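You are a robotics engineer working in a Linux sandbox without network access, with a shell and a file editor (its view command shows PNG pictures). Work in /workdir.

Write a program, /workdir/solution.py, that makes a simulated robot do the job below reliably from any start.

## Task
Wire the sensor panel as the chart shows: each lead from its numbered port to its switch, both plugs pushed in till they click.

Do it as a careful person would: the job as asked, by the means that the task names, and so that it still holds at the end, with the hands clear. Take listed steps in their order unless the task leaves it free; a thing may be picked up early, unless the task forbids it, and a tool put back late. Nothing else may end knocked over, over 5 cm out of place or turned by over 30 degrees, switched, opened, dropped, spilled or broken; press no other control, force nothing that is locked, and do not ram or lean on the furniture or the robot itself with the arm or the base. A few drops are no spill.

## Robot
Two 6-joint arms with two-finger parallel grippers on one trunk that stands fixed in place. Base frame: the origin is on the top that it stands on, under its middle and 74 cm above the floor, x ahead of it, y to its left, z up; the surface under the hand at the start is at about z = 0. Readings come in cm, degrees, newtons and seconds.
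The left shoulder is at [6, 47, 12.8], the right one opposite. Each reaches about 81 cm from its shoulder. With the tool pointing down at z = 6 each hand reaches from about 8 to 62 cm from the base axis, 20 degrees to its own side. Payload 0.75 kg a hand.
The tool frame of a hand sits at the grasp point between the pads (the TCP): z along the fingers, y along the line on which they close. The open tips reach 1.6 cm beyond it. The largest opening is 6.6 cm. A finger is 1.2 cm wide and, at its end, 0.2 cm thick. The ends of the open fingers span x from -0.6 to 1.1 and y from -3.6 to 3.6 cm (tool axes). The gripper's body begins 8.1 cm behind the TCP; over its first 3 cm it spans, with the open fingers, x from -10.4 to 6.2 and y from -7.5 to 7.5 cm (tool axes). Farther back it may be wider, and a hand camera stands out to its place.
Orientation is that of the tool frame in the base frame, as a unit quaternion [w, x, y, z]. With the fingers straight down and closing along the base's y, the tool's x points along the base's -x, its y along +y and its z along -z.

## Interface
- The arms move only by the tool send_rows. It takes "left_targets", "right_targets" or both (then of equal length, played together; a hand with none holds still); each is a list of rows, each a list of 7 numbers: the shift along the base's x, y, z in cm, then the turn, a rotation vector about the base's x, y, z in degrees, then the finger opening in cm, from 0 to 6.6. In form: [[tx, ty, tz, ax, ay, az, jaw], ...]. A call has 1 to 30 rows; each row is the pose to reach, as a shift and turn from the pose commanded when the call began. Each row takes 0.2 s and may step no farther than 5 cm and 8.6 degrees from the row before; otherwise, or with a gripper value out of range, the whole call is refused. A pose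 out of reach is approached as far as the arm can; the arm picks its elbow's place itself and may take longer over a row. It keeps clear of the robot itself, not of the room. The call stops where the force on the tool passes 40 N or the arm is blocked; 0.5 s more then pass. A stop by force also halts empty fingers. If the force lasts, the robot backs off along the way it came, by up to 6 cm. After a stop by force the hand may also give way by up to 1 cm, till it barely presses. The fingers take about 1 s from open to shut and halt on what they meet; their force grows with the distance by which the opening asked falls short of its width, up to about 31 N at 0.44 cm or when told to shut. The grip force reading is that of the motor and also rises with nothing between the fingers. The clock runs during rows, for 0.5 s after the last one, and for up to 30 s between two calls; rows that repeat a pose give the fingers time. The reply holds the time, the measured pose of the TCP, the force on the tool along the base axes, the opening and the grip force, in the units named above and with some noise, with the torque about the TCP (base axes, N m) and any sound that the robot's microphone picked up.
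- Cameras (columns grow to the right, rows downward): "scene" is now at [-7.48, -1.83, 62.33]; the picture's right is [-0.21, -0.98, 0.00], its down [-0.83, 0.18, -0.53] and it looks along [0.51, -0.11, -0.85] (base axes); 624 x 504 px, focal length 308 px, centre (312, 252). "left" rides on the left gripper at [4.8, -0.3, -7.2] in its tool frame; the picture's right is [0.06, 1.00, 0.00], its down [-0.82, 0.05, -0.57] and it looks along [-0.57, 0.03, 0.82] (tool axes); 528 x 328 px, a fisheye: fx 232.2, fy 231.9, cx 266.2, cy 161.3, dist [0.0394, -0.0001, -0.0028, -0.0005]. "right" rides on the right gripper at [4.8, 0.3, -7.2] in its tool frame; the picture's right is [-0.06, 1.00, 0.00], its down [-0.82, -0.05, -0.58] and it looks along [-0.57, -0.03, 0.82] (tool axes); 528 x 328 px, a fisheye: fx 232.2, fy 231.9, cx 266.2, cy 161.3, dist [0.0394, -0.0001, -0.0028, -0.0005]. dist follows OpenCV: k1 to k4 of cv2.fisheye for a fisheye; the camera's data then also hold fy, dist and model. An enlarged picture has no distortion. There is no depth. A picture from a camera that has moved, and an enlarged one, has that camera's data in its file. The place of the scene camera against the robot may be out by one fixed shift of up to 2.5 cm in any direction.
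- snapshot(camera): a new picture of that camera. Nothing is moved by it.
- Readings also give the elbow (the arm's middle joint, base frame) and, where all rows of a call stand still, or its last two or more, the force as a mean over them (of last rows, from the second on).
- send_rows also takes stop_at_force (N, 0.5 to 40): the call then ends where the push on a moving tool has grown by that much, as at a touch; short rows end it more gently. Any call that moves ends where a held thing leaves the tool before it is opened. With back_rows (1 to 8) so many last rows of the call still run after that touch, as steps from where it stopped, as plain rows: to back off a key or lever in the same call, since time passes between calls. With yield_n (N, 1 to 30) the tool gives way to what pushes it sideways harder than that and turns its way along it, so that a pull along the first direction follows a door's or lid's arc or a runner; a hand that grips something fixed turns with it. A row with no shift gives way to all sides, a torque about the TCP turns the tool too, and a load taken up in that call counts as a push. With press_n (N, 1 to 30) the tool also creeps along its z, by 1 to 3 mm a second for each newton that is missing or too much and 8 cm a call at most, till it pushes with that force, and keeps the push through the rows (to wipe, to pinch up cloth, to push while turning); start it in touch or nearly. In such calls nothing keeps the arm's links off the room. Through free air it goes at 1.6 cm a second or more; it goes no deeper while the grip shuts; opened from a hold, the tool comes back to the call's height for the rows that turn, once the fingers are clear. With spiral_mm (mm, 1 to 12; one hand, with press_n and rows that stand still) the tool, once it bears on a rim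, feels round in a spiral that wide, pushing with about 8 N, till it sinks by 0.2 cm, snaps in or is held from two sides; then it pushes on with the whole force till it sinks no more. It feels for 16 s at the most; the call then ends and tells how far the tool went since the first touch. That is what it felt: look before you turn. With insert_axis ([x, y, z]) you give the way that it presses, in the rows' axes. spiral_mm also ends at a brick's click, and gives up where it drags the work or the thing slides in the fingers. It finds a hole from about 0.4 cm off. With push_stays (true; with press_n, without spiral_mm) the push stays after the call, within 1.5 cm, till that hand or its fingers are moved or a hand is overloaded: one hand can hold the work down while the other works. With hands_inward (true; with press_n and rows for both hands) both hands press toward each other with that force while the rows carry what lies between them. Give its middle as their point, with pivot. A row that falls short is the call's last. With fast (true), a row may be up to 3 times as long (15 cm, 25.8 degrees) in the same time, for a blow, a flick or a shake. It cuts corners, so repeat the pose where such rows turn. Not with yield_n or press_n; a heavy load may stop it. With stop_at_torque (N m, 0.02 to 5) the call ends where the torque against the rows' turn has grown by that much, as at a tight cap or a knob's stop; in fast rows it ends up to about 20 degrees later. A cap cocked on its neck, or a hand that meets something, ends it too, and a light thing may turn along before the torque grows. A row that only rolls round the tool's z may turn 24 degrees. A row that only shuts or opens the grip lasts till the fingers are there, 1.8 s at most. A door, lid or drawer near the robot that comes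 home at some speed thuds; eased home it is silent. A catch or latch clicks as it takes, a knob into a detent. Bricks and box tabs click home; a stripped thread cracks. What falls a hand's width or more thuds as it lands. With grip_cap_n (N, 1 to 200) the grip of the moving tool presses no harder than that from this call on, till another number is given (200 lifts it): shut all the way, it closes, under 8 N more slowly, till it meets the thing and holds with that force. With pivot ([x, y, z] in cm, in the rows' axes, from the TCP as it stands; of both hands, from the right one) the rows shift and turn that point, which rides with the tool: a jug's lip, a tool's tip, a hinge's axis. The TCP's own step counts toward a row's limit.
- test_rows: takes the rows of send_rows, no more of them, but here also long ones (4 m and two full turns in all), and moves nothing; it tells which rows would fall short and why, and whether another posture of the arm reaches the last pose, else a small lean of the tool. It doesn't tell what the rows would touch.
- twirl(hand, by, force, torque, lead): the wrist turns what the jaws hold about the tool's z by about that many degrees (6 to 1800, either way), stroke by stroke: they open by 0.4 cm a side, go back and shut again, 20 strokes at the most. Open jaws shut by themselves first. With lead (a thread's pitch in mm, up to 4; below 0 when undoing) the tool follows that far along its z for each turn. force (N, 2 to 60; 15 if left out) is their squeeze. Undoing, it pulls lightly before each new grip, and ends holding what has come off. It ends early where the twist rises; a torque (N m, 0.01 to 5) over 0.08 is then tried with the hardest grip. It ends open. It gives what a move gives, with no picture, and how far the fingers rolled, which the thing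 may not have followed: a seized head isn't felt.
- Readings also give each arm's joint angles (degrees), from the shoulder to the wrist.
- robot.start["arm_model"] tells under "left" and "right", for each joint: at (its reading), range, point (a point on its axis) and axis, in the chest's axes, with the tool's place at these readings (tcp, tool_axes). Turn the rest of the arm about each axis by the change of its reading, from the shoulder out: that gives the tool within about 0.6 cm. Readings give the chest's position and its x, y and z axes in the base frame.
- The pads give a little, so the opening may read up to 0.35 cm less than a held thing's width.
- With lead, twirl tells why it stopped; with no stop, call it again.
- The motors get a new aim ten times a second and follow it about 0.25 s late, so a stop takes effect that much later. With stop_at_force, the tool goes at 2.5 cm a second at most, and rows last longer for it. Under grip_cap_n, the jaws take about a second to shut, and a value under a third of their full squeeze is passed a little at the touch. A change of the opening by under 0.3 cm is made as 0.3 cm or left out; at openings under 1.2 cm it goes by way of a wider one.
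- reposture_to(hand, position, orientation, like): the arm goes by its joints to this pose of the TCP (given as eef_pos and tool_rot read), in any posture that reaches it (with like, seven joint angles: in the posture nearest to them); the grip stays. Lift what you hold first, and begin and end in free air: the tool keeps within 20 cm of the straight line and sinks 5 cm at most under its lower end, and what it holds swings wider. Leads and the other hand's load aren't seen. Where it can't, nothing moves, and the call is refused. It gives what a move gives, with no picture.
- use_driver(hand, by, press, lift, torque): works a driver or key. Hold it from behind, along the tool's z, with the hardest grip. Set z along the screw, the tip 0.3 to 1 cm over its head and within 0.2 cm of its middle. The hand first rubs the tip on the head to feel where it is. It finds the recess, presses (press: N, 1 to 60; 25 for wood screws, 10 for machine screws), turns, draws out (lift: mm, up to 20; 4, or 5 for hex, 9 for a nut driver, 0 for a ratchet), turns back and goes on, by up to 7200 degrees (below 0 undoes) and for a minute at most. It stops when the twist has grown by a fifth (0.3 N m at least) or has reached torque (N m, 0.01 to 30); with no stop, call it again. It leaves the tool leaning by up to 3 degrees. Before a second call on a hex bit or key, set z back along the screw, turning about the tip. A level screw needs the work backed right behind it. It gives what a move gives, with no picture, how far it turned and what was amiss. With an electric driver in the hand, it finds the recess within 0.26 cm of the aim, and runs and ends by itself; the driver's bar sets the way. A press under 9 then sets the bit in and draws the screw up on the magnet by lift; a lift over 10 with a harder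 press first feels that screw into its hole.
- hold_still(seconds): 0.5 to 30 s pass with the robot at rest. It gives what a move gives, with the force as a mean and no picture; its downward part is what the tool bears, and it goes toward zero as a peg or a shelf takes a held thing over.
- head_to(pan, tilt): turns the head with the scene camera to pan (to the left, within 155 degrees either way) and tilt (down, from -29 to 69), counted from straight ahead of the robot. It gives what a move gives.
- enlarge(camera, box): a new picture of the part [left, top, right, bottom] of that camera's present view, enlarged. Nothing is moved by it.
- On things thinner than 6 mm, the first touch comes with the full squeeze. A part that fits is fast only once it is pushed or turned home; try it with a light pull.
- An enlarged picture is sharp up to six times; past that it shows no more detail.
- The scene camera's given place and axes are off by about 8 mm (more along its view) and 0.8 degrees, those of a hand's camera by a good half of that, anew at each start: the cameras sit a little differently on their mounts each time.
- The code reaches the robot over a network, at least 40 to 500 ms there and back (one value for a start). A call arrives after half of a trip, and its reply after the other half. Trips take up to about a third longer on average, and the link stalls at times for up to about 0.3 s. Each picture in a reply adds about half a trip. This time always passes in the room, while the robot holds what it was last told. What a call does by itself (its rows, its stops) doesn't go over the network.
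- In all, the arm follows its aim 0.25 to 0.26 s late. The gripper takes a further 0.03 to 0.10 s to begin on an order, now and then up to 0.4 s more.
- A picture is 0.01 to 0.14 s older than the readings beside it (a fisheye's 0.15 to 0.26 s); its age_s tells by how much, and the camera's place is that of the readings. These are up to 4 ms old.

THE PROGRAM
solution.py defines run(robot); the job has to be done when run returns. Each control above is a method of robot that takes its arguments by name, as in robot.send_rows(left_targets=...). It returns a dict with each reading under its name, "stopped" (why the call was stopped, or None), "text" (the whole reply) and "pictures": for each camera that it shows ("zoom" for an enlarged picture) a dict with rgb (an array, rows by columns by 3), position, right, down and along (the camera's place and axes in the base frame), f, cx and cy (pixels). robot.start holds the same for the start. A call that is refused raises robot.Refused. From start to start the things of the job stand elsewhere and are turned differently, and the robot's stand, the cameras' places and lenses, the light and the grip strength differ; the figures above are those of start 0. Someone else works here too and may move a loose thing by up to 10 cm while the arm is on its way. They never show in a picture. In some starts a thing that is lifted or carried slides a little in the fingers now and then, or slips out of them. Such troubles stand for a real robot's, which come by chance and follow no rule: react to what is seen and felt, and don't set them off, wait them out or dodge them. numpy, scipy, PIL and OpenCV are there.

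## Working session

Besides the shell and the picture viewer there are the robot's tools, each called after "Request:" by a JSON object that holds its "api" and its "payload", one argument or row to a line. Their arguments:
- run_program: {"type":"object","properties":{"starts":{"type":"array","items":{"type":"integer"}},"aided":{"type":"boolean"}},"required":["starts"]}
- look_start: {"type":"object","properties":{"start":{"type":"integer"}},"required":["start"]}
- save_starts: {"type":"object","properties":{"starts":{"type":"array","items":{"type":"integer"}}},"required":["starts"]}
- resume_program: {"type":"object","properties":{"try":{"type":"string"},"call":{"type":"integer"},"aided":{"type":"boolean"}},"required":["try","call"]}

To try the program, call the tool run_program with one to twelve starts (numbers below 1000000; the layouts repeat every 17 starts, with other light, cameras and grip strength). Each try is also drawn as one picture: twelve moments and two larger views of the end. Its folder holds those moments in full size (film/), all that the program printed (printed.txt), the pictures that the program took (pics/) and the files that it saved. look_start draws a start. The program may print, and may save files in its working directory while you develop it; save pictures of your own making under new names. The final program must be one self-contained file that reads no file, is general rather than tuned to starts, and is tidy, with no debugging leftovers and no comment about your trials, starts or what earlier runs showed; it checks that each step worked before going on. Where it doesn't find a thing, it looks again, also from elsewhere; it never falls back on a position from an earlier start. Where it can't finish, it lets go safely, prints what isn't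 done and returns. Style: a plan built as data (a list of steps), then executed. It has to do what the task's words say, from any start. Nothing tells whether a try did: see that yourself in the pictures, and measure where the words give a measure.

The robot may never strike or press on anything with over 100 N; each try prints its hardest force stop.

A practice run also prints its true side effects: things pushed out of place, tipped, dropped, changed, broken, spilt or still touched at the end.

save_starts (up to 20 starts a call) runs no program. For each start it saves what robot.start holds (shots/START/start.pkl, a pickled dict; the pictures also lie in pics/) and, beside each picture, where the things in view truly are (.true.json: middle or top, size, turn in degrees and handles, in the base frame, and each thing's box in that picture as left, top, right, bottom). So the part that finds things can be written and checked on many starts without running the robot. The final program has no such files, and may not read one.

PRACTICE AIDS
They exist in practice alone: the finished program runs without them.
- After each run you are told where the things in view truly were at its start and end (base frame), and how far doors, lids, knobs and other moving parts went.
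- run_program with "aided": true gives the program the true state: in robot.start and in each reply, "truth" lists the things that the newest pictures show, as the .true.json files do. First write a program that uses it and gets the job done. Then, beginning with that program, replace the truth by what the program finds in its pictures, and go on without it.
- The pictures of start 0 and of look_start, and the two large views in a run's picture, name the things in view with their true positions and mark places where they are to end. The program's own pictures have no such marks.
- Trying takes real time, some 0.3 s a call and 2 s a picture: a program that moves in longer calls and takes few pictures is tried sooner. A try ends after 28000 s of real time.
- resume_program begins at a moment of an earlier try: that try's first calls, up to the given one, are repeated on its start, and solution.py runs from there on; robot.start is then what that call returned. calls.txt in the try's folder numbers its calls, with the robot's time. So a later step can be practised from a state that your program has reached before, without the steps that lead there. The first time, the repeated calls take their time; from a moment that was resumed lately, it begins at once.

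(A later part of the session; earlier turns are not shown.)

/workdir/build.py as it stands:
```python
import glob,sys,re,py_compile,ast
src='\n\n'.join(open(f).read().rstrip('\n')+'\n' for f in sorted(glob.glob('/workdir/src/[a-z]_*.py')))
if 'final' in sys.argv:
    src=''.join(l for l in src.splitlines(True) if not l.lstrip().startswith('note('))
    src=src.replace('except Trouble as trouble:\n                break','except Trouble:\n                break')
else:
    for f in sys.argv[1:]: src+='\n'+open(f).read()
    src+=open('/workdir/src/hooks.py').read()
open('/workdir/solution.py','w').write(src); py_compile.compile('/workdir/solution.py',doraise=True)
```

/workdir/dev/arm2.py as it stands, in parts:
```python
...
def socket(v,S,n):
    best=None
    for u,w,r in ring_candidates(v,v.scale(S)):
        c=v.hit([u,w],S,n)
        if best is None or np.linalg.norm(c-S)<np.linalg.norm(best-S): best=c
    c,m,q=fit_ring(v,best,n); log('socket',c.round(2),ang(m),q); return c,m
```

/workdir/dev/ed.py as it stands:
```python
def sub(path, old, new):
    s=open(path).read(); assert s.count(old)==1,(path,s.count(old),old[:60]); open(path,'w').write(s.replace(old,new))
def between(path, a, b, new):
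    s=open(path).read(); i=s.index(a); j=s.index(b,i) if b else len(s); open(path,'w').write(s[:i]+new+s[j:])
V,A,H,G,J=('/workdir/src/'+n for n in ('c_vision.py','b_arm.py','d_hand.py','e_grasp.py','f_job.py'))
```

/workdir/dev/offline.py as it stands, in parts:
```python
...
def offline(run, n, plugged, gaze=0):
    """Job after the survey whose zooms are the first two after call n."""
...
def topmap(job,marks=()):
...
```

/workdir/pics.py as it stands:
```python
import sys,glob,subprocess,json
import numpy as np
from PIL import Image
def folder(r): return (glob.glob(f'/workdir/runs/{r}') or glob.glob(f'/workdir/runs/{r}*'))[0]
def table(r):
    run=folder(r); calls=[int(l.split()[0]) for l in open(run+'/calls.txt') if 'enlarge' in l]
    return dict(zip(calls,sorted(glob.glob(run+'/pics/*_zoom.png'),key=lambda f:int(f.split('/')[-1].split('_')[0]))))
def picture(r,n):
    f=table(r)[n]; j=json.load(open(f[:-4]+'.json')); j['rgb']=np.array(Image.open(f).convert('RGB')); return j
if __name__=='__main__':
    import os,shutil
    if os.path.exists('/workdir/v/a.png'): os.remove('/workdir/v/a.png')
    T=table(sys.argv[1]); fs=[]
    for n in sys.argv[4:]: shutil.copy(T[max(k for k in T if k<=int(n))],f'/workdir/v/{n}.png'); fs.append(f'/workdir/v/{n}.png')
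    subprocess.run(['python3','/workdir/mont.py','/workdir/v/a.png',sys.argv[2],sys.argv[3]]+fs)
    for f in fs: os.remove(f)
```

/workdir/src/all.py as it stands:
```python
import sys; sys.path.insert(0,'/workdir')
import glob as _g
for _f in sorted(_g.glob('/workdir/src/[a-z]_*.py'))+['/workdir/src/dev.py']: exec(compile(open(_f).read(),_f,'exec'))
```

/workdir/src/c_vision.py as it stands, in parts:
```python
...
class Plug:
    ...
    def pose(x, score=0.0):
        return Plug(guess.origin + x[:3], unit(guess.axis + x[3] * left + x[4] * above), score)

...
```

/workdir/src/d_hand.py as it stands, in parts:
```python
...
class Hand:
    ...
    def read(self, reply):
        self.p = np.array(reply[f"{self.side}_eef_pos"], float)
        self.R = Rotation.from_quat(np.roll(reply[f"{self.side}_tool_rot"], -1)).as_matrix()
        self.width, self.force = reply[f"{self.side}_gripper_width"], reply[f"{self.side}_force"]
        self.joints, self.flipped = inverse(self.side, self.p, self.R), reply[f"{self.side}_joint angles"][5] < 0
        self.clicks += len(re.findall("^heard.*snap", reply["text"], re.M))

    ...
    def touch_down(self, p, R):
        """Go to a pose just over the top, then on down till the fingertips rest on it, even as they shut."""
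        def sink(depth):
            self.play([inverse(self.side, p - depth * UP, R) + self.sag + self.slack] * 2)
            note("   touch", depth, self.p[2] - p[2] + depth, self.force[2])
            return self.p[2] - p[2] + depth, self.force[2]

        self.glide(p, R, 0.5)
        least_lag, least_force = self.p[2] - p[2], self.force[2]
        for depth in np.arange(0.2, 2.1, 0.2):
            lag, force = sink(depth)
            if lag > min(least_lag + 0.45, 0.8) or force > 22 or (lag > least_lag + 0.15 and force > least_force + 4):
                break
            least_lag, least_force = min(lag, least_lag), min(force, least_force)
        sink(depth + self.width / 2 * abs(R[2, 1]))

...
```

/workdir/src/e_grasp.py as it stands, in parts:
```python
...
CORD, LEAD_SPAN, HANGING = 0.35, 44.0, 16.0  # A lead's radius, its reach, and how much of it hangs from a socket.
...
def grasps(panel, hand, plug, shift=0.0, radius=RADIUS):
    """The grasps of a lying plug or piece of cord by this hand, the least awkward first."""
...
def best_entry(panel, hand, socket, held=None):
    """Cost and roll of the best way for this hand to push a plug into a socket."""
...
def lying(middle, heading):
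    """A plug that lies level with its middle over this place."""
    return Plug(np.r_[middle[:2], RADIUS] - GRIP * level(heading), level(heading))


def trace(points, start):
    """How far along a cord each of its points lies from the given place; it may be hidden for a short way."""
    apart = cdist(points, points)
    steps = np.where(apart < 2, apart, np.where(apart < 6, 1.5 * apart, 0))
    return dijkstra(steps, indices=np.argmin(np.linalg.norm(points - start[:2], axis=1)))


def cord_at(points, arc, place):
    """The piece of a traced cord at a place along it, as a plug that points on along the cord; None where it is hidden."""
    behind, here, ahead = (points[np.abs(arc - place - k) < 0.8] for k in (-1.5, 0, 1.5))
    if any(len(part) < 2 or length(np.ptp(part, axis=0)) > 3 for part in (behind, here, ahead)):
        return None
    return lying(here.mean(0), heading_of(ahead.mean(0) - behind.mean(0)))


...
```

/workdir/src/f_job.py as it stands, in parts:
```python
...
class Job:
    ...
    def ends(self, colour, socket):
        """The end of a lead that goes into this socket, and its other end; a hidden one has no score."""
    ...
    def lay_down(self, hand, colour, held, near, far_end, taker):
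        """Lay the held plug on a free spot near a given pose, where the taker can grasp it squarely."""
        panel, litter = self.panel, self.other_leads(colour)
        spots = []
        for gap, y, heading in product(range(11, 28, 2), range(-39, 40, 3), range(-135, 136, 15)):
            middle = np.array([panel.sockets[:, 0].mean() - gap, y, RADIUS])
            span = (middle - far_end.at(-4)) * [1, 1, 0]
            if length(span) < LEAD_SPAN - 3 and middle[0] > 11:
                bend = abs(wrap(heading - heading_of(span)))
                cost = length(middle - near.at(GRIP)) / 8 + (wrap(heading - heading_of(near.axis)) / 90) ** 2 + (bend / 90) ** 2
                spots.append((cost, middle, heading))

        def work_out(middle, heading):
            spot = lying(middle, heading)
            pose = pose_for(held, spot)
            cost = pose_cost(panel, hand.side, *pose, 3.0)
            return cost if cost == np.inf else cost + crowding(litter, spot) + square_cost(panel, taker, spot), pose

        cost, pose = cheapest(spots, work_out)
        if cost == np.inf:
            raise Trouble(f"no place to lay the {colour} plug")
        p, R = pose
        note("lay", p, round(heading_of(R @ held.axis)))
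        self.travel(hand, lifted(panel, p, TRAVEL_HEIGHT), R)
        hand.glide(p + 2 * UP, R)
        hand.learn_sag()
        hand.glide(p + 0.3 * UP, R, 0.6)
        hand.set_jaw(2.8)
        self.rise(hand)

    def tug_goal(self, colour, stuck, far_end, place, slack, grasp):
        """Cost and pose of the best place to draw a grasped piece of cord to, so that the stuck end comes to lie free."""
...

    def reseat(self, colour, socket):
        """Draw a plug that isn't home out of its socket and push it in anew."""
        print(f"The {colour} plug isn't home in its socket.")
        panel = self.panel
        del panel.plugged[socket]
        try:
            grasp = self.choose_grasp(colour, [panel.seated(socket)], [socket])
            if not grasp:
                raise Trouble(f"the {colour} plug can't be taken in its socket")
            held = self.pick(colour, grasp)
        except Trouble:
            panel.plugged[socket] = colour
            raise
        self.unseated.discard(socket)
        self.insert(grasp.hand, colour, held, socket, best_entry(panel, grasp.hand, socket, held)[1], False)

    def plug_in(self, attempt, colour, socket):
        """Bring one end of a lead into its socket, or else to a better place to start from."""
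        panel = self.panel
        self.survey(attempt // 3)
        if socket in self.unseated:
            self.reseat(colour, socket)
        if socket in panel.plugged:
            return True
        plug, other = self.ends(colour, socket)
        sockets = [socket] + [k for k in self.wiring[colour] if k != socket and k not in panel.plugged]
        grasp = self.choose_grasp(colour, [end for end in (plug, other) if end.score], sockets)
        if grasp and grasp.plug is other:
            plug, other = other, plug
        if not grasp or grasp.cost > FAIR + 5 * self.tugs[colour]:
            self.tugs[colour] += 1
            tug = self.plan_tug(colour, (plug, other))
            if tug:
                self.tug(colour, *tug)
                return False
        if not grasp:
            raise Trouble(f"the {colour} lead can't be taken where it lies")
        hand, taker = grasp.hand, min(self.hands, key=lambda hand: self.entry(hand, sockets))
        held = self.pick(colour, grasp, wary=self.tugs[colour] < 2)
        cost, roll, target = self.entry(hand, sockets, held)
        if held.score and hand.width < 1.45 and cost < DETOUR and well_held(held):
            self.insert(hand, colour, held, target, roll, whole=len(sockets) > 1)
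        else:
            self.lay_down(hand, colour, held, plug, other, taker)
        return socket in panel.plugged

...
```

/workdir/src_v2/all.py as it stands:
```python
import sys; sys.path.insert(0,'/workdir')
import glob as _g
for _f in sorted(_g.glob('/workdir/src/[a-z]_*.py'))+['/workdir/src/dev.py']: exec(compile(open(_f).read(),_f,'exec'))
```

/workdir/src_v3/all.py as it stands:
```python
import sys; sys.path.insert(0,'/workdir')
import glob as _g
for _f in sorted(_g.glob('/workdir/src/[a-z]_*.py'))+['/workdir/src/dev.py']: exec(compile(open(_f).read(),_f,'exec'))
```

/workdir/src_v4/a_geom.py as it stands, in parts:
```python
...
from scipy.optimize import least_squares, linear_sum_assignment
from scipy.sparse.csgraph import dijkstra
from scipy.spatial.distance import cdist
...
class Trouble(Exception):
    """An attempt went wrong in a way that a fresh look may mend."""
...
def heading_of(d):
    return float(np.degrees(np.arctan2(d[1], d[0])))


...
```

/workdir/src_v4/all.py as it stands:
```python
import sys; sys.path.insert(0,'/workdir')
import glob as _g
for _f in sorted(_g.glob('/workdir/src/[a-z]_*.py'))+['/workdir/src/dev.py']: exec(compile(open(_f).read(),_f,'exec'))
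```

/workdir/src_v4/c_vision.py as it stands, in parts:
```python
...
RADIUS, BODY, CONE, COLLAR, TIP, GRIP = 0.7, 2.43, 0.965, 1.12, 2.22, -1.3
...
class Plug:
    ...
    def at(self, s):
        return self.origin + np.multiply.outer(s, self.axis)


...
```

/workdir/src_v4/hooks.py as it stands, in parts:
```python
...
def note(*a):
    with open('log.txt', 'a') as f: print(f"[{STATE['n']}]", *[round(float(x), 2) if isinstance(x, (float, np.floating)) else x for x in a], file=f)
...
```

View /workdir/v/a.png

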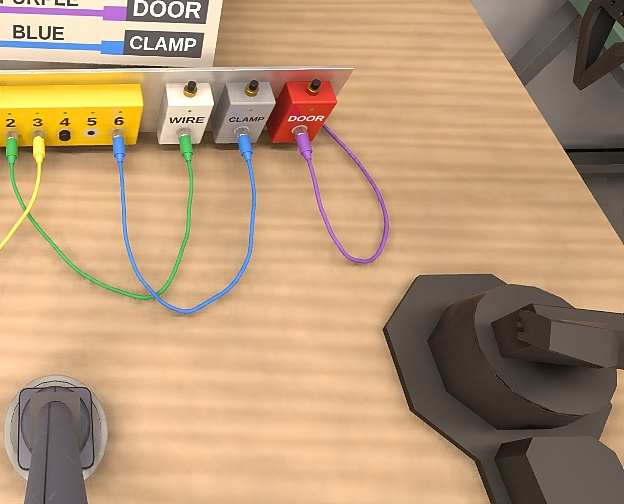

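```bash
cd /workdir && cat > /tmp/t12.py <<'EOF'
exec(open('/workdir/dev/offline.py').read())
job=offline('036_start43',586,{0:'yellow',1:'orange',2:'orange',3:'green',4:'yellow',6:'blue',7:'green',8:'blue',9:'purple'})
a,b=job.ends('purple',5); print(a,b)
cord=job.cords['purple']; arc=trace(cord,a.at(GRIP)); back=trace(cord,b.at(GRIP))
for place in range(5,31,2):
    piece=cord_at(cord,arc,place)
    slack=(back[np.abs(arc - place) < 0.8] + 2).min(initial=LEAD_SPAN - place)
    if not piece: print(place,None); continue
    out=[]
    for heading,hand in product((0,180),job.hands):
        t=lying(piece.at(GRIP),heading_of(piece.axis)+heading)
        for g in islice(grasps(job.panel,hand,t,radius=CORD),1): out.append((hand.side,heading,g.skew,g.lean,g.roll,round(g.cost,1),round(job.tug_goal('purple',a,b.at(GRIP),place,slack,g)[0],1)))
    print(place,piece.at(GRIP),round(heading_of(piece.axis)),round(slack,1),out)
cv2.imwrite('v/a.png',topmap(job,[a.at(GRIP)]))
EOF
python3 /tmp/t12.py; ls runs/036_start43/film | head -20; sed -n 50,80p runs/036_start43/calls.txt | cut -c1-150
```

```text
Plug(origin=array([ 22.16, -42.  ,   0.7 ]), axis=array([ 0.08, -1.  , -0.  ]), score=0.0) Plug(origin=array([ 32.88, -31.89,   5.  ]), axis=array([1.  , 0.02, 0.  ]), score=0.0)
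5 None
7 None
9 None
11 None
13 None
15 None
17 None
19 None
21 None
23 None
25 None
27 None
29 None
00_0s.png
01_35s.png
02_86s.png
03_131s.png
04_170s.png
05_268s.png
06_375s.png
07_584s.png
08_683s.png
09_797s.png
10_862s.png
11_876s.png
50 83.3 s send_rows
51 85.1 s send_rows
52 86.4 s send_rows
53 88.6 s send_rows
54 88.8 s enlarge
55 95.9 s send_rows
56 102.7 s send_rows
57 104.6 s send_rows
58 106.8 s send_rows
59 107.0 s enlarge
60 109.5 s send_rows
61 109.8 s enlarge
62 112.5 s send_rows
63 112.8 s enlarge
64 115.0 s send_rows
65 115.2 s enlarge
66 117.0 s send_rows
67 118.4 s send_rows
68 119.7 s send_rows
69 121.1 s send_rows
70 122.5 s send_rows
71 123.8 s send_rows
72 125.2 s send_rows
73 126.8 s send_rows
74 127.9 s send_rows
75 129.7 s send_rows
76 131.3 s send_rows
77 135.3 s send_rows
78 135.5 s enlarge
79 135.9 s enlarge
80 136.8 s enlarge
```

```bash
cd /workdir && cat > /tmp/e11.py <<'EOF'
exec(open('dev/ed.py').read())
sub(G,'''    steps = np.where(apart < 2, apart, np.where(apart < 6, 1.5 * apart, 0))
''','''    part = connected_components(apart < 1.3)[1]
    steps = np.where(apart < 1.3, apart, np.where((apart < 6) & (part[:, None] != part), 1.5 * apart, 0))
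''')
sub('src/a_geom.py','import dijkstra','import connected_components, dijkstra')
EOF
python3 /tmp/e11.py; python3 /tmp/t12.py
```

```text
Plug(origin=array([ 37.52, -37.63,   0.7 ]), axis=array([0.9 , 0.44, 0.  ]), score=0.0) Plug(origin=array([ 32.88, -31.89,   5.  ]), axis=array([1.  , 0.02, 0.  ]), score=0.0)
5 [ 31.8 -40.3   0.7] -160 32.0 [('right', 0, -10, 0, -15, np.float64(15.5), inf), ('right', 180, 10, 28, 8, np.float64(1.3), inf)]
7 [ 29.77 -40.86   0.7 ] -166 29.9 [('right', 0, 0, 12, -15, np.float64(7.7), inf), ('right', 180, -10, 28, -8, np.float64(1.2), np.float64(1.8))]
9 [ 27.67 -41.33   0.7 ] -172 27.9 [('right', 0, 0, 12, 8, np.float64(4.9), np.float64(2.3)), ('right', 180, -10, 22, 0, np.float64(1.5), np.float64(2.3))]
11 [ 25.8 -41.4   0.7] 180 25.9 [('right', 0, -20, 22, 0, np.float64(3.3), np.float64(2.1)), ('right', 180, -10, 12, 0, np.float64(3.4), np.float64(2.1))]
13 [ 23.8 -41.2   0.7] 168 23.9 [('right', 0, -10, 28, 0, np.float64(1.4), np.float64(2.0)), ('right', 180, 0, 0, 0, np.float64(8.2), np.float64(2.0))]
15 [ 21.8 -40.6   0.7] 158 21.9 [('right', 0, 0, 28, 8, np.float64(0.9), np.float64(2.4)), ('right', 180, 10, 0, -15, np.float64(14.4), np.float64(2.4))]
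17 [ 20.11 -39.6    0.7 ] 146 19.9 [('right', 0, 0, 35, 8, np.float64(1.6), np.float64(17.9)), ('right', 180, -32, 42, -22, np.float64(12.7), np.float64(9.8))]
19 [ 18.57 -38.29   0.7 ] 127 17.9 [('right', 0, 20, 35, 15, np.float64(6.6), np.float64(19.5)), ('right', 180, -32, 42, -8, np.float64(6.8), inf)]
21 [ 18.  -36.4   0.7] 85 16.1 [('right', 0, 0, -24, 0, np.float64(27.1), inf), ('right', 180, 0, 35, -8, 1.3, inf)]
23 [ 18.9  -34.75   0.7 ] 32 14.1 [('right', 0, -20, 0, -8, np.float64(10.9), inf), ('right', 180, -10, 28, 8, np.float64(2.7), inf)]
25 [ 21.  -34.    0.7] 13 12.0 [('right', 0, 0, 12, -8, np.float64(3.9), inf), ('right', 180, -20, 28, 0, np.float64(3.8), inf)]
27 [ 22.87 -33.73   0.7 ] 6 10.0 [('right', 0, 10, 22, -8, np.float64(2.1), inf), ('right', 180, -20, 22, 0, np.float64(3.7), inf)]
29 [ 25.09 -33.43   0.7 ] 4 8.0 [('right', 0, 0, 22, 0, 0.4, inf), ('right', 180, 20, 12, 8, np.float64(6.4), inf)]
```

```bash
cd /workdir && cat > /tmp/e12.py <<'EOF'
exec(open('dev/ed.py').read())
sub(J,'''    def reseat(self, colour, socket):
        """Draw a plug that isn't home out of its socket and push it in anew."""
        print(f"The {colour} plug isn't home in its socket.")
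''','''    def reseat(self, colour, socket, whole):
        """Draw a plug out of its socket and push it in anew; whole tells that its lead is to be lifted out between."""
''')
sub(J,'''best_entry(panel, grasp.hand, socket, held)[1], False)''','''best_entry(panel, grasp.hand, socket, held)[1], whole)''')
sub(J,'''            self.reseat(colour, socket)
''','''            print(f"The {colour} plug isn't home in its socket.")
            self.reseat(colour, socket, whole=False)
''')
sub(J,'''        if not grasp:
            raise Trouble(f"the {colour} lead can't be taken where it lies")
''','''        if not grasp:
            if attempt > 3 and len(sockets) == 1:
                self.reseat(colour, sum(self.wiring[colour]) - socket, whole=True)
                return False
            raise Trouble(f"the {colour} lead can't be taken where it lies")
''')
EOF
python3 /tmp/e12.py; grep -n -B3 -A3 'stopped\|N, in row\|force' runs/035_start33/log.txt | grep -v 'place\|touch' | cut -c1-220 | head -60
```

```text
34:[49]    ** ['stopped in row 1 (left hand): the force on the tool passed its limit at 40 N (the readings are from after the stop); the commanded pose is now the measured one']
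35:[49] !! stopped in row 1 (left hand): the force on the tool passed its limit at 40 N (the readings are from after the stop); the commanded pose is now the measured one
36-[53] == plug_in orange 1 1
37-[55]   seat  set()
38-[55] survey {'o': [(37, 38, 102, 0.99), (39, -8, -94, 0.99)], 'y': [(16, -7, -94, 1.0), (19, 40, 86, 0.99)], 'g': [(35, 26, 90, 0.99), (37, -21, -86, 0.99)], 'b': [(23, 17, 94, 1.0), (27, -30, -82, 0.99)], 'p': [(29, 
```

```bash
cd /workdir && for r in 033_start24 036_start34 036_start41; do echo == $r; grep -B9 -A1 '!! .*row' runs/$r/log.txt | cut -c1-200; done
```

```text
== 033_start24
[65] survey {'o': [(23, 21, 90, 0.99), (23, -26, -91, 0.99)], 'y': [(10, 19, 95, 1.0), (15, -27, -84, 0.99)], 'g': [(35, 28, 91, 0.98), (34, -18, -88, 0.97)], 'b': [(21, -34, -85, 1.0), (18, 12, 93, 0
[66] pick purple right 32 35 15 12.2 gap 3.0
[69]    seen [ 35.83 -38.38   0.92] -90 -1 1.0 0.81 shift [ 0.15 -0.24  0.  ]
[71]    place [0.33 0.22 0.08] [ 0.33 -0.28 -0.27] sag [-0.3   0.21 -0.27  0.54 -0.61 -0.45]
[72]    seen [ 35.98 -38.44   0.91] -90 -1 0.79
[72]    hold [ 0.   -1.3   3.76]
[73]    place [-0.11 -0.11  0.03] [0.05 0.14 0.05] sag [-0.25  0.38 -0.4   0.44 -0.57 -0.28]
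[74]    down [-0.16 -0.1   0.19] z 2.2
[75]    ** ['stopped in row 1 (right hand): the force on the tool passed its limit at 40 N (the readings are from after the stop); the commanded pose is now the measured one']
[75] !! stopped in row 1 (right hand): the force on the tool passed its limit at 40 N (the readings are from after the stop); the commanded pose is now the measured one
[79] == plug_in purple 9 3
== 036_start34
[288]    place [ 0.02 -0.09 -0.15] [-0.2   0.14  0.18] sag [ 0.5  -0.16 -0.8  -1.26  0.32  1.72]
[289]    seen [ 20.97 -13.38   1.47] 57 1 0.81
[289]    hold [ 0.69 -1.8   2.7 ]
[290]    place [ 0.03 -0.05  0.12] [ 0.1   0.18 -0.03] sag [ 0.61 -0.04 -0.8  -1.6   0.24  2.08]
[291]    down [-0.14  0.04  0.15] z 2.53
[292]    shut 1.28 [-0.22  0.    0.04]
[294]    held [-1.78  0.21  1.38] [-0.85  0.05  0.52] 0.64 w 1.28
[294] lay [ 23.85 -15.89   0.95] 105
[298]    ** ['stopped in row 1 (right hand): the force on the tool passed its limit at 44 N (the readings are from after the stop); the commanded pose is now the measured one']
[298] !! stopped in row 1 (right hand): the force on the tool passed its limit at 44 N (the readings are from after the stop); the commanded pose is now the measured one
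[300] == plug_in purple 5 2
== 036_start41
[44]    place [-0.08 -0.12 -0.09] [-0.36  0.3  -0.12] sag [-0.5  -0.07 -0.69  0.29 -0.78 -0.48]
[45]    cord [-0.11  0.    0.  ] [-0.07  0.    0.  ]
[45]    hold [ 0.   -1.3   3.59]
[46]    place [ 0.1   0.02 -0.03] [ 0.17 -0.22 -0.04] sag [-0.46 -0.13 -0.69  0.5  -0.67 -0.72]
[48]    touch 0.2 0.01 3.2
[49]    touch 0.4 0.07 4.5
[50]    touch 0.6 0.26 10.7
[51]    touch 1.07 0.71 24.1
[52]    ** ['stopped in row 1 (right hand): the force on the tool passed its limit at 40 N (the readings are from after the stop); the commanded pose is now the measured one']
[52] !! stopped in row 1 (right hand): the force on the tool passed its limit at 40 N (the readings are from after the stop); the commanded pose is now the measured one
[56] == plug_in purple 9 1
```

```bash
cd /workdir && cat > /tmp/e13.py <<'EOF'
exec(open('dev/ed.py').read())
sub(H,'''        sink(depth + self.width / 2 * abs(R[2, 1]))''','''        sink(depth + max(self.width / 2 * abs(R[2, 1]) - (lag - least_lag) / 2, 0))''')
sub(J,'''        p, R = pose
        note("lay"''','''        p, R = np.maximum(pose[0], [-np.inf, -np.inf, 1.6]), pose[1]
        note("lay"''')
sub(J,'''        p, R = np.maximum(pose[0], [-np.inf, -np.inf, 1.6]), pose[1]
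''','''        p, R = pose
        p[2] = max(p[2], 1.6)
''')
EOF
python3 /tmp/e13.py; python3 build.py
```

```text
(no output)
```

Request:
{"api": "run_program", "payload": {
  "starts": [39,42,43,45,46,47,48,49,50,103,120,150],
  "aided": true
}}

```text
start 39: the program ran to its end; ended at 869 s after 598 calls; force stops 0; side effects: none; picture: runs/040_start39/film.png
truly, at the start (base frame, cm): orange lead middle [26.0, 15.2, 0.3]; orange plug middle [23.8, 39.6, 0.7], turned 9.0 degrees; orange plug middle [27.8, -9.2, 0.7], turned -179.0 degrees; green lead middle [36.7, 2.9, 0.4]; green plug middle [35.2, 27.0, 0.7], turned 171.0 degrees; green plug middle [38.6, -21.2, 0.7], turned -2.0 degrees; yellow lead middle [19.8, 14.9, 0.3]; yellow plug middle [17.5, 39.3, 0.7], turned 9.0 degrees; yellow plug middle [21.9, -9.5, 0.7], turned -178.0 degrees; purple lead middle [33.9, -5.6, 0.3]; purple plug middle [40.1, 18.0, 0.7], turned -14.0 degrees; purple plug middle [30.8, -29.8, 0.7], turned 174.0 degrees; blue lead middle [25.1, -0.6, 0.5]; blue plug middle [27.3, 23.8, 0.8], turned -179.0 degrees; blue plug middle [23.7, -25.1, 0.7], turned 1.0 degrees; wiring chart middle [65.8, 6.0, 17.3], turned -103.0 degrees
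truly, at the end (base frame, cm): orange lead middle [30.0, 18.5, 2.4]; orange plug middle [42.8, 22.0, 4.9], turned -83.0 degrees; orange plug middle [42.7, 13.5, 5.0], turned -91.0 degrees; green lead middle [38.2, -5.3, 2.1]; green plug middle [42.8, 10.1, 5.0], turned 85.0 degrees; green plug middle [42.8, -12.0, 5.0], turned -93.0 degrees; yellow lead middle [30.9, 19.4, 3.0]; yellow plug middle [42.8, 30.1, 5.0], turned -95.0 degrees; yellow plug middle [42.8, 6.8, 5.0], turned -91.0 degrees; purple lead middle [31.7, -14.1, 2.3]; purple plug middle [42.8, -0.1, 5.0], turned -91.0 degrees; purple plug middle [42.7, -27.0, 5.0], turned -98.0 degrees; blue lead middle [36.0, -16.5, 2.7]; blue plug middle [42.8, -3.5, 5.0], turned 88.0 degrees; blue plug middle [42.8, -19.5, 5.0], turned -90.0 degrees
plug_in: the fingers didn't close on the yellow plug alone
All leads are plugged in as the chart shows.

start 42: the program ran to its end; ended at 871 s after 607 calls; force stops 0; side effects: none; picture: runs/040_start42/film.png
truly, at the start (base frame, cm): orange lead middle [23.3, 1.2, 0.3]; orange plug middle [22.8, 25.6, 0.7], turned 4.0 degrees; orange plug middle [23.6, -23.3, 0.7], turned 177.0 degrees; green lead middle [33.7, -16.2, 0.3]; green plug middle [35.9, 8.2, 0.7], turned 174.0 degrees; green plug middle [31.8, -40.6, 0.7], turned -1.0 degrees; yellow lead middle [14.8, -7.0, 0.3]; yellow plug middle [13.8, 17.5, 0.7], turned 6.0 degrees; yellow plug middle [15.6, -31.5, 0.7], turned 179.0 degrees; purple lead middle [35.0, -4.0, 0.4]; purple plug middle [34.3, 20.3, 0.7], turned -2.0 degrees; purple plug middle [34.6, -28.2, 0.7], turned 170.0 degrees; blue lead middle [28.5, -5.4, 0.3]; blue plug middle [28.6, 19.0, 0.7], turned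 177.0 degrees; blue plug middle [28.7, -29.9, 0.7], turned 4.0 degrees; wiring chart middle [62.2, -18.1, 17.3], turned -93.0 degrees
truly, at the end (base frame, cm): orange lead middle [26.3, -0.3, 2.6]; orange plug middle [37.8, 7.0, 5.0], turned 78.0 degrees; orange plug middle [37.8, -1.5, 5.0], turned 89.0 degrees; green lead middle [25.7, -15.9, 2.6]; green plug middle [37.7, -27.0, 4.9], turned 90.0 degrees; green plug middle [37.8, -4.9, 5.0], turned 90.0 degrees; yellow lead middle [25.9, 4.2, 2.9]; yellow plug middle [37.8, 15.0, 5.0], turned 77.0 degrees; yellow plug middle [37.8, -8.2, 5.0], turned -91.0 degrees; purple lead middle [26.7, -28.7, 2.2]; purple plug middle [37.8, -15.1, 5.0], turned -58.0 degrees; purple plug middle [37.7, -42.0, 5.0], turned 91.0 degrees; blue lead middle [25.4, -26.4, 2.4]; blue plug middle [37.8, -18.5, 5.0], turned -90.0 degrees; blue plug middle [37.7, -34.5, 5.0], turned 91.0 degrees
plug_in: stopped in row 4 (left hand): the held thing left the tool; the commanded pose is now the measured one
All leads are plugged in as the chart shows.

start 43: the program ran to its end; ended at 840 s after 535 calls; force stops 0; side effects: none; picture: runs/040_start43/film.png
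truly, at the start (base frame, cm): orange lead middle [17.4, 8.9, 0.3]; orange plug middle [14.9, 33.3, 0.7], turned 9.0 degrees; orange plug middle [19.6, -15.5, 0.7], turned -178.0 degrees; green lead middle [24.8, 6.5, 0.4]; green plug middle [21.0, 30.7, 0.7], turned -172.0 degrees; green plug middle [27.9, -17.8, 0.7], turned 11.0 degrees; yellow lead middle [10.5, 5.7, 0.3]; yellow plug middle [10.5, 30.2, 0.7], turned 3.0 degrees; yellow plug middle [10.3, -18.8, 0.7], turned 176.0 degrees; purple lead middle [25.5, -3.8, 0.3]; purple plug middle [20.6, 19.7, 0.7], turned 3.0 degrees; purple plug middle [31.5, -27.1, 0.7], turned -179.0 degrees; blue lead middle [17.6, -12.6, 0.3]; blue plug middle [14.2, 11.6, 0.7], turned -175.0 degrees; blue plug middle [21.2, -36.9, 0.7], turned 12.0 degrees; wiring chart middle [53.2, -1.0, 17.3], turned -94.0 degrees
truly, at the end (base frame, cm): orange lead middle [19.9, 13.0, 2.6]; orange plug middle [32.8, 17.0, 5.0], turned -93.0 degrees; orange plug middle [32.8, 8.5, 5.0], turned -89.0 degrees; green lead middle [20.8, -5.9, 2.7]; green plug middle [32.8, 5.1, 5.0], turned -74.0 degrees; green plug middle [32.8, -17.0, 5.0], turned -90.0 degrees; yellow lead middle [20.8, 14.1, 3.3]; yellow plug middle [32.8, 25.0, 5.0], turned -89.0 degrees; yellow plug middle [32.8, 1.8, 5.1], turned -90.0 degrees; purple lead middle [21.6, -19.0, 2.6]; purple plug middle [32.8, -32.0, 5.0], turned -87.0 degrees; purple plug middle [32.8, -5.1, 5.0], turned 90.0 degrees; blue lead middle [20.0, -16.6, 3.1]; blue plug middle [32.7, -24.5, 5.0], turned 90.0 degrees; blue plug middle [32.8, -8.5, 5.0], turned 90.0 degrees
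plug_in: another lead came up with the orange plug
plug_in: another lead lies across the yellow plug
plug_in: another lead lies across the yellow plug
All leads are plugged in as the chart shows.

start 45: the program ran to its end; ended at 646 s after 447 calls; force stops 0; side effects: none; picture: runs/040_start45/film.png
truly, at the start (base frame, cm): orange lead middle [30.3, 7.3, 0.6]; orange plug middle [30.9, 31.6, 0.7], turned 176.0 degrees; orange plug middle [36.0, -16.0, 0.7], turned 26.0 degrees; green lead middle [37.1, -10.1, 0.4]; green plug middle [37.4, 14.4, 0.7], turned 176.0 degrees; green plug middle [36.5, -34.6, 0.8], turned -10.0 degrees; yellow lead middle [22.3, 1.1, 0.3]; yellow plug middle [25.6, 25.3, 0.7], turned -5.0 degrees; yellow plug middle [18.7, -23.2, 0.7], turned 168.0 degrees; purple lead middle [35.5, -19.7, 0.3]; purple plug middle [32.2, 4.5, 0.7], turned 12.0 degrees; purple plug middle [39.3, -43.9, 0.7], turned -175.0 degrees; blue lead middle [26.3, -16.3, 0.3]; blue plug middle [24.0, 8.1, 0.7], turned -177.0 degrees; blue plug middle [29.3, -40.6, 0.7], turned 10.0 degrees; wiring chart middle [65.9, -9.8, 17.3], turned -86.0 degrees
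truly, at the end (base frame, cm): orange lead middle [30.1, 7.0, 2.7]; orange plug middle [42.8, 12.0, 5.0], turned 98.0 degrees; orange plug middle [42.8, 3.5, 5.0], turned 90.0 degrees; green lead middle [30.8, -10.8, 2.3]; green plug middle [42.8, -22.0, 5.0], turned 88.0 degrees; green plug middle [42.8, 0.1, 5.0], turned 90.0 degrees; yellow lead middle [30.8, 8.9, 3.4]; yellow plug middle [42.8, 20.0, 5.0], turned -86.0 degrees; yellow plug middle [42.8, -3.3, 5.0], turned -86.0 degrees; purple lead middle [31.5, -23.5, 2.8]; purple plug middle [42.8, -10.1, 5.0], turned -88.0 degrees; purple plug middle [42.8, -37.0, 5.0], turned 91.0 degrees; blue lead middle [30.1, -22.0, 3.1]; blue plug middle [42.8, -13.5, 5.0], turned -92.0 degrees; blue plug middle [42.8, -29.5, 5.0], turned -92.0 degrees
All leads are plugged in as the chart shows.

start 46: the program ran to its end; ended at 747 s after 496 calls; force stops 0; side effects: none; picture: runs/040_start46/film.png
truly, at the start (base frame, cm): orange lead middle [40.1, 12.2, 0.4]; orange plug middle [39.5, 36.4, 0.7], turned -5.0 degrees; orange plug middle [42.0, -12.1, 0.7], turned 175.0 degrees; green lead middle [39.6, 3.5, 0.3]; green plug middle [42.9, 27.6, 0.7], turned 167.0 degrees; green plug middle [38.2, -20.9, 0.7], turned -3.0 degrees; yellow lead middle [18.3, -4.6, 0.3]; yellow plug middle [19.4, 19.8, 0.7], turned 1.0 degrees; yellow plug middle [17.1, -29.1, 0.7], turned 174.0 degrees; purple lead middle [31.6, 10.9, 0.3]; purple plug middle [30.5, 35.4, 0.7], turned 6.0 degrees; purple plug middle [32.6, -13.6, 0.7], turned 179.0 degrees; blue lead middle [27.3, -12.5, 0.3]; blue plug middle [25.4, 12.0, 0.7], turned -179.0 degrees; blue plug middle [29.5, -36.9, 0.7], turned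 8.0 degrees; wiring chart middle [66.3, -9.1, 17.3], turned -98.0 degrees
truly, at the end (base frame, cm): orange lead middle [30.1, 13.5, 2.4]; orange plug middle [42.8, 17.0, 5.0], turned 70.0 degrees; orange plug middle [42.8, 8.5, 5.0], turned 92.0 degrees; green lead middle [30.8, -5.8, 2.3]; green plug middle [42.8, 5.1, 5.0], turned -90.0 degrees; green plug middle [42.8, -17.0, 5.0], turned 93.0 degrees; yellow lead middle [30.9, 14.1, 3.1]; yellow plug middle [42.8, 25.0, 5.0], turned -85.0 degrees; yellow plug middle [42.8, 1.7, 5.0], turned -90.0 degrees; purple lead middle [34.2, -21.6, 3.7]; purple plug middle [42.8, -5.1, 5.0], turned -89.0 degrees; purple plug middle [42.8, -32.0, 5.0], turned 90.0 degrees; blue lead middle [30.0, -16.7, 3.2]; blue plug middle [42.8, -8.5, 5.0], turned -89.0 degrees; blue plug middle [42.7, -24.5, 5.0], turned -91.0 degrees
plug_in: another lead came up with the purple plug
All leads are plugged in as the chart shows.

start 47: the program ran to its end; ended at 714 s after 526 calls; force stops 0; side effects: none; picture: runs/040_start47/film.png
truly, at the start (base frame, cm): orange lead middle [40.4, 13.8, 0.3]; orange plug middle [39.9, 38.3, 0.7], turned 5.0 degrees; orange plug middle [40.0, -10.7, 0.7], turned 176.0 degrees; green lead middle [39.3, 3.9, 0.4]; green plug middle [37.9, 28.1, 0.7], turned -2.0 degrees; green plug middle [42.8, -20.3, 0.7], turned -177.0 degrees; yellow lead middle [21.8, 9.6, 0.3]; yellow plug middle [22.8, 34.0, 0.7], turned 1.0 degrees; yellow plug middle [20.7, -14.9, 0.7], turned 174.0 degrees; purple lead middle [31.4, -6.0, 0.3]; purple plug middle [31.4, 18.5, 0.7], turned 3.0 degrees; purple plug middle [31.2, -30.5, 0.7], turned 176.0 degrees; blue lead middle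 [26.0, -4.5, 0.3]; blue plug middle [26.3, 20.0, 0.7], turned 176.0 degrees; blue plug middle [26.0, -29.0, 0.7], turned 3.0 degrees; wiring chart middle [67.9, 0.3, 17.3], turned -86.0 degrees
truly, at the end (base frame, cm): orange lead middle [30.1, 13.2, 2.4]; orange plug middle [42.8, 17.0, 5.0], turned 85.0 degrees; orange plug middle [42.8, 8.5, 5.0], turned -94.0 degrees; green lead middle [30.9, -5.5, 2.3]; green plug middle [42.8, 5.1, 5.0], turned 86.0 degrees; green plug middle [42.8, -17.0, 5.0], turned -90.0 degrees; yellow lead middle [30.9, 13.9, 2.8]; yellow plug middle [42.8, 1.7, 5.0], turned 85.0 degrees; yellow plug middle [42.8, 25.0, 4.9], turned 108.0 degrees; purple lead middle [31.5, -18.4, 2.7]; purple plug middle [42.8, -5.1, 5.0], turned -89.0 degrees; purple plug middle [42.8, -32.0, 5.0], turned 131.0 degrees; blue lead middle [30.1, -16.9, 3.0]; blue plug middle [42.8, -8.5, 5.0], turned -90.0 degrees; blue plug middle [42.8, -24.5, 5.0], turned -97.0 degrees
plug_in: another lead lies across the yellow plug
plug_in: another lead lies across the yellow plug
All leads are plugged in as the chart shows.

start 48: the program ran to its end; ended at 1199 s after 753 calls; force stops 0; side effects: none; picture: runs/040_start48/film.png
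truly, at the start (base frame, cm): orange lead middle [19.8, 1.3, 0.3]; orange plug middle [19.6, 25.8, 0.7], turned 4.0 degrees; orange plug middle [19.8, -23.2, 0.7], turned 177.0 degrees; green lead middle [29.7, -13.4, 0.4]; green plug middle [27.8, 10.9, 0.7], turned 180.0 degrees; green plug middle [31.8, -37.7, 0.7], turned 6.0 degrees; yellow lead middle [8.6, -10.0, 0.3]; yellow plug middle [6.0, 14.3, 0.7], turned 9.0 degrees; yellow plug middle [11.0, -34.4, 0.7], turned -178.0 degrees; purple lead middle [29.7, 1.5, 0.3]; purple plug middle [29.9, 26.0, 0.7], turned 2.0 degrees; purple plug middle [28.9, -22.9, 0.7], turned 175.0 degrees; blue lead middle [15.8, -7.0, 0.3]; blue plug middle [15.1, 17.5, 0.7], turned 178.0 degrees; blue plug middle [16.8, -31.5, 0.7], turned 5.0 degrees; wiring chart middle [55.9, -0.5, 17.3], turned -78.0 degrees
truly, at the end (base frame, cm): orange lead middle [20.1, 8.2, 2.4]; orange plug middle [32.8, 12.0, 5.0], turned -68.0 degrees; orange plug middle [32.8, 3.5, 5.0], turned -91.0 degrees; green lead middle [20.9, -10.8, 2.3]; green plug middle [32.8, -22.0, 5.0], turned 88.0 degrees; green plug middle [32.8, 0.1, 5.0], turned 15.0 degrees; yellow lead middle [20.9, 9.0, 2.8]; yellow plug middle [32.8, 20.0, 4.9], turned -82.0 degrees; yellow plug middle [32.8, -3.2, 5.0], turned -89.0 degrees; purple lead middle [24.9, -23.0, 3.1]; purple plug middle [34.7, -9.9, 1.2], turned 136.0 degrees; purple plug middle [32.8, -37.0, 5.0], turned 102.0 degrees; blue lead middle [21.9, -18.9, 2.9]; blue plug middle [32.8, -13.5, 5.0], turned 89.0 degrees; blue plug middle [32.7, -29.4, 5.0], turned 93.0 degrees
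plug_in: another lead lies across the purple plug
plug_in: another lead lies across the blue plug
plug_in: another lead came up with the blue plug
plug_in: another lead came up with the blue plug
plug_in: another lead came up with the blue plug
plug_in: the fingers didn't close on the blue plug alone
The purple plug isn't home in its socket.
plug_in: the purple plug has moved
All leads are plugged in as the chart shows.

start 49: the program ran to its end; ended at 1059 s after 716 calls; force stops 0; side effects: none; picture: runs/040_start49/film.png
truly, at the start (base frame, cm): orange lead middle [35.2, 10.2, 0.5]; orange plug middle [38.1, 34.1, 0.7], turned -17.0 degrees; orange plug middle [37.5, -14.1, 0.7], turned -169.0 degrees; green lead middle [43.7, 11.2, 0.3]; green plug middle [45.9, 35.6, 0.7], turned 172.0 degrees; green plug middle [41.7, -13.2, 0.7], turned -1.0 degrees; yellow lead middle [18.7, -3.0, 0.3]; yellow plug middle [20.6, 21.4, 0.7], turned -1.0 degrees; yellow plug middle [16.6, -27.4, 0.7], turned 172.0 degrees; purple lead middle [38.9, -12.2, 0.3]; purple plug middle [41.0, 12.2, 0.7], turned -2.0 degrees; purple plug middle [36.7, -36.6, 0.7], turned 172.0 degrees; blue lead middle [35.5, -4.1, 0.3]; blue plug middle [41.3, 19.5, 0.7], turned 156.0 degrees; blue plug middle [31.7, -28.2, 0.7], turned -7.0 degrees; wiring chart middle [67.0, -1.1, 17.3], turned -82.0 degrees
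truly, at the end (base frame, cm): orange lead middle [30.0, 13.7, 2.7]; orange plug middle [42.7, 17.0, 5.0], turned 89.0 degrees; orange plug middle [42.8, 8.5, 5.0], turned -90.0 degrees; green lead middle [31.3, -5.0, 2.0]; green plug middle [42.8, 5.1, 4.9], turned -75.0 degrees; green plug middle [42.8, -17.0, 5.0], turned 93.0 degrees; yellow lead middle [35.5, 9.9, 3.7]; yellow plug middle [42.8, 25.0, 5.0], turned -85.0 degrees; yellow plug middle [42.8, 1.7, 5.0], turned -87.0 degrees; purple lead middle [31.6, -18.9, 2.4]; purple plug middle [42.8, -5.1, 5.0], turned -91.0 degrees; purple plug middle [42.8, -32.0, 5.0], turned -85.0 degrees; blue lead middle [30.4, -16.9, 2.4]; blue plug middle [42.8, -8.5, 5.1], turned -96.0 degrees; blue plug middle [42.8, -24.5, 5.0], turned -94.0 degrees
plug_in: another lead lies across the blue plug
plug_in: the yellow plug has moved
plug_in: the yellow plug has moved
plug_in: the yellow plug has moved
All leads are plugged in as the chart shows.

start 50: the program ran to its end; ended at 802 s after 546 calls; force stops 0; side effects: none; picture: runs/040_start50/film.png
truly, at the start (base frame, cm): orange lead middle [40.4, 14.5, 0.3]; orange plug middle [40.8, 39.0, 0.7], turned 2.0 degrees; orange plug middle [39.8, -10.0, 0.7], turned 175.0 degrees; green lead middle [36.5, 1.3, 0.3]; green plug middle [36.3, 25.8, 0.7], turned 177.0 degrees; green plug middle [37.0, -23.2, 0.7], turned 4.0 degrees; yellow lead middle [18.1, 15.8, 0.3]; yellow plug middle [19.7, 40.2, 0.7], turned -1.0 degrees; yellow plug middle [16.2, -8.6, 0.7], turned 172.0 degrees; purple lead middle [29.8, 6.0, 0.3]; purple plug middle [29.6, 30.5, 0.7], turned 4.0 degrees; purple plug middle [29.8, -18.5, 0.7], turned 177.0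 degrees; blue lead middle [25.2, -7.3, 0.3]; blue plug middle [23.1, 17.1, 0.7], turned -178.0 degrees; blue plug middle [27.6, -31.7, 0.7], turned 9.0 degrees; wiring chart middle [66.6, -5.3, 17.3], turned -94.0 degrees
truly, at the end (base frame, cm): orange lead middle [30.0, 17.7, 2.4]; orange plug middle [42.8, 22.0, 5.0], turned -82.0 degrees; orange plug middle [42.8, 13.5, 5.0], turned -90.0 degrees; green lead middle [31.0, -0.1, 2.3]; green plug middle [42.8, 10.1, 5.0], turned 88.0 degrees; green plug middle [42.8, -12.0, 5.0], turned 95.0 degrees; yellow lead middle [30.9, 18.8, 2.9]; yellow plug middle [42.8, 6.7, 4.9], turned -83.0 degrees; yellow plug middle [42.7, 30.0, 4.9], turned -98.0 degrees; purple lead middle [31.6, -13.5, 2.4]; purple plug middle [42.8, -0.1, 5.0], turned -89.0 degrees; purple plug middle [42.8, -27.0, 5.0], turned -93.0 degrees; blue lead middle [30.2, -11.3, 2.6]; blue plug middle [42.8, -3.5, 5.0], turned -89.0 degrees; blue plug middle [42.8, -19.5, 5.0], turned 101.0 degrees
plug_in: another lead lies across the yellow plug
All leads are plugged in as the chart shows.

start 103: the program ran to its end; ended at 1322 s after 918 calls; force stops 0; side effects: none; picture: runs/040_start103/film.png
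truly, at the start (base frame, cm): orange lead middle [42.1, -2.7, 0.5]; orange plug middle [40.0, 21.7, 0.7], turned -172.0 degrees; orange plug middle [42.9, -27.2, 0.7], turned 8.0 degrees; green lead middle [38.5, 15.8, 0.3]; green plug middle [39.9, 40.2, 0.7], turned 175.0 degrees; green plug middle [38.0, -8.7, 0.7], turned 1.0 degrees; yellow lead middle [16.8, 5.7, 0.3]; yellow plug middle [15.5, 30.2, 0.7], turned 6.0 degrees; yellow plug middle [17.9, -18.8, 0.7], turned 179.0 degrees; purple lead middle [41.4, 7.2, 0.3]; purple plug middle [37.9, 31.4, 0.7], turned 4.0 degrees; purple plug middle [43.6, -17.1, 0.7], turned 179.0 degrees; blue lead middle [30.1, -3.5, 0.3]; blue plug middle [25.3, 20.5, 0.7], turned -172.0 degrees; blue plug middle [35.1, -27.5, 0.7], turned 15.0 degrees; wiring chart middle [63.1, 14.7, 17.3], turned -93.0 degrees
truly, at the end (base frame, cm): orange lead middle [29.8, 17.7, 2.8]; orange plug middle [42.7, 13.5, 5.0], turned 91.0 degrees; orange plug middle [42.7, 22.0, 5.0], turned 92.0 degrees; green lead middle [31.0, -0.5, 2.2]; green plug middle [42.8, 10.1, 5.0], turned -89.0 degrees; green plug middle [42.8, -12.0, 5.0], turned 91.0 degrees; yellow lead middle [30.9, 18.9, 3.3]; yellow plug middle [42.8, 30.0, 5.0], turned 87.0 degrees; yellow plug middle [42.8, 6.7, 5.0], turned 90.0 degrees; purple lead middle [35.6, -14.8, 3.3]; purple plug middle [42.8, -0.1, 5.0], turned 92.0 degrees; purple plug middle [42.7, -26.9, 5.0], turned -93.0 degrees; blue lead middle [34.7, -15.6, 3.3]; blue plug middle [42.7, -3.5, 4.9], turned 66.0 degrees; blue plug middle [42.8, -19.5, 5.0], turned 90.0 degrees
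plug_in: the fingers missed the orange cord
plug_in: stopped in row 3 (left hand): the held thing left the tool; the commanded pose is now the measured one
The purple plug has come out of its socket.
plug_in: another lead lies across the blue plug
plug_in: another lead lies across the yellow plug
plug_in: another lead lies across the yellow plug
plug_in: another lead lies across the purple plug
plug_in: another lead lies across the purple plug
plug_in: another lead lies across the purple plug
plug_in: another lead lies across the purple plug
The orange plug isn't home in its socket.
All leads are plugged in as the chart shows.

start 120: the program ran to its end; ended at 911 s after 538 calls; force stops 0; side effects: none; picture: runs/040_start120/film.png
truly, at the start (base frame, cm): orange lead middle [42.1, -2.7, 0.5]; orange plug middle [40.0, 21.7, 0.7], turned -172.0 degrees; orange plug middle [42.9, -27.2, 0.7], turned 8.0 degrees; green lead middle [38.5, 15.8, 0.3]; green plug middle [39.9, 40.2, 0.7], turned 175.0 degrees; green plug middle [38.0, -8.7, 0.7], turned 1.0 degrees; yellow lead middle [16.8, 5.7, 0.3]; yellow plug middle [15.5, 30.2, 0.7], turned 6.0 degrees; yellow plug middle [17.9, -18.8, 0.7], turned 179.0 degrees; purple lead middle [41.4, 7.2, 0.3]; purple plug middle [37.9, 31.4, 0.7], turned 4.0 degrees; purple plug middle [43.6, -17.1, 0.7], turned 179.0 degrees; blue lead middle [30.1, -3.5, 0.3]; blue plug middle [25.3, 20.5, 0.7], turned -172.0 degrees; blue plug middle [35.1, -27.5, 0.7], turned 15.0 degrees; wiring chart middle [63.1, 14.7, 17.3], turned -93.0 degrees
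truly, at the end (base frame, cm): orange lead middle [30.0, 18.2, 2.4]; orange plug middle [42.8, 22.0, 5.0], turned -92.0 degrees; orange plug middle [42.8, 13.5, 5.0], turned -90.0 degrees; green lead middle [30.8, -0.6, 2.2]; green plug middle [42.7, 10.1, 4.9], turned -89.0 degrees; green plug middle [42.8, -12.0, 5.0], turned 94.0 degrees; yellow lead middle [30.9, 19.2, 2.8]; yellow plug middle [42.8, 30.1, 5.0], turned -91.0 degrees; yellow plug middle [42.8, 6.7, 5.0], turned -94.0 degrees; purple lead middle [32.3, -15.8, 3.3]; purple plug middle [42.7, -0.1, 5.0], turned -85.0 degrees; purple plug middle [42.8, -27.0, 5.0], turned 89.0 degrees; blue lead middle [30.1, -11.4, 3.2]; blue plug middle [42.8, -19.5, 5.0], turned 83.0 degrees; blue plug middle [42.8, -3.5, 5.1], turned 90.0 degrees
plug_in: another lead came up with the green plug
plug_in: another lead lies across the blue plug
All leads are plugged in as the chart shows.

start 150: the program ran to its end; ended at 945 s after 615 calls; force stops 0; side effects: none; picture: runs/040_start150/film.png
truly, at the start (base frame, cm): orange lead middle [19.8, 1.4, 0.3]; orange plug middle [19.6, 25.8, 0.7], turned 4.0 degrees; orange plug middle [19.8, -23.1, 0.7], turned 177.0 degrees; green lead middle [29.7, -13.4, 0.4]; green plug middle [27.8, 10.9, 0.7], turned 180.0 degrees; green plug middle [31.9, -37.7, 0.7], turned 6.0 degrees; yellow lead middle [8.6, -10.0, 0.3]; yellow plug middle [6.0, 14.3, 0.7], turned 9.0 degrees; yellow plug middle [11.0, -34.4, 0.7], turned -178.0 degrees; purple lead middle [29.7, 1.6, 0.3]; purple plug middle [29.9, 26.0, 0.7], turned 2.0 degrees; purple plug middle [28.9, -22.9, 0.7], turned 175.0 degrees; blue lead middle [15.8, -7.0, 0.3]; blue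 plug middle [15.1, 17.5, 0.7], turned 179.0 degrees; blue plug middle [16.8, -31.5, 0.7], turned 5.0 degrees; wiring chart middle [55.9, -0.5, 17.3], turned -78.0 degrees
truly, at the end (base frame, cm): orange lead middle [20.2, 8.4, 2.3]; orange plug middle [32.8, 12.0, 5.0], turned 88.0 degrees; orange plug middle [32.8, 3.5, 5.0], turned -90.0 degrees; green lead middle [29.0, -6.1, 2.6]; green plug middle [32.8, -22.0, 5.1], turned 92.0 degrees; green plug middle [32.8, 0.1, 4.9], turned 94.0 degrees; yellow lead middle [20.9, 9.6, 2.9]; yellow plug middle [32.8, 20.0, 5.0], turned -91.0 degrees; yellow plug middle [32.8, -3.2, 5.0], turned -92.0 degrees; purple lead middle [21.8, -24.1, 2.7]; purple plug middle [32.8, -10.1, 5.0], turned 92.0 degrees; purple plug middle [32.8, -37.0, 5.0], turned 95.0 degrees; blue lead middle [25.4, -27.0, 3.4]; blue plug middle [32.8, -13.5, 5.0], turned -89.0 degrees; blue plug middle [32.8, -29.5, 5.0], turned -90.0 degrees
plug_in: the fingers didn't close on the green plug alone
plug_in: the fingers didn't close on the green plug alone
plug_in: another lead lies across the orange plug
All leads are plugged in as the chart shows.
```

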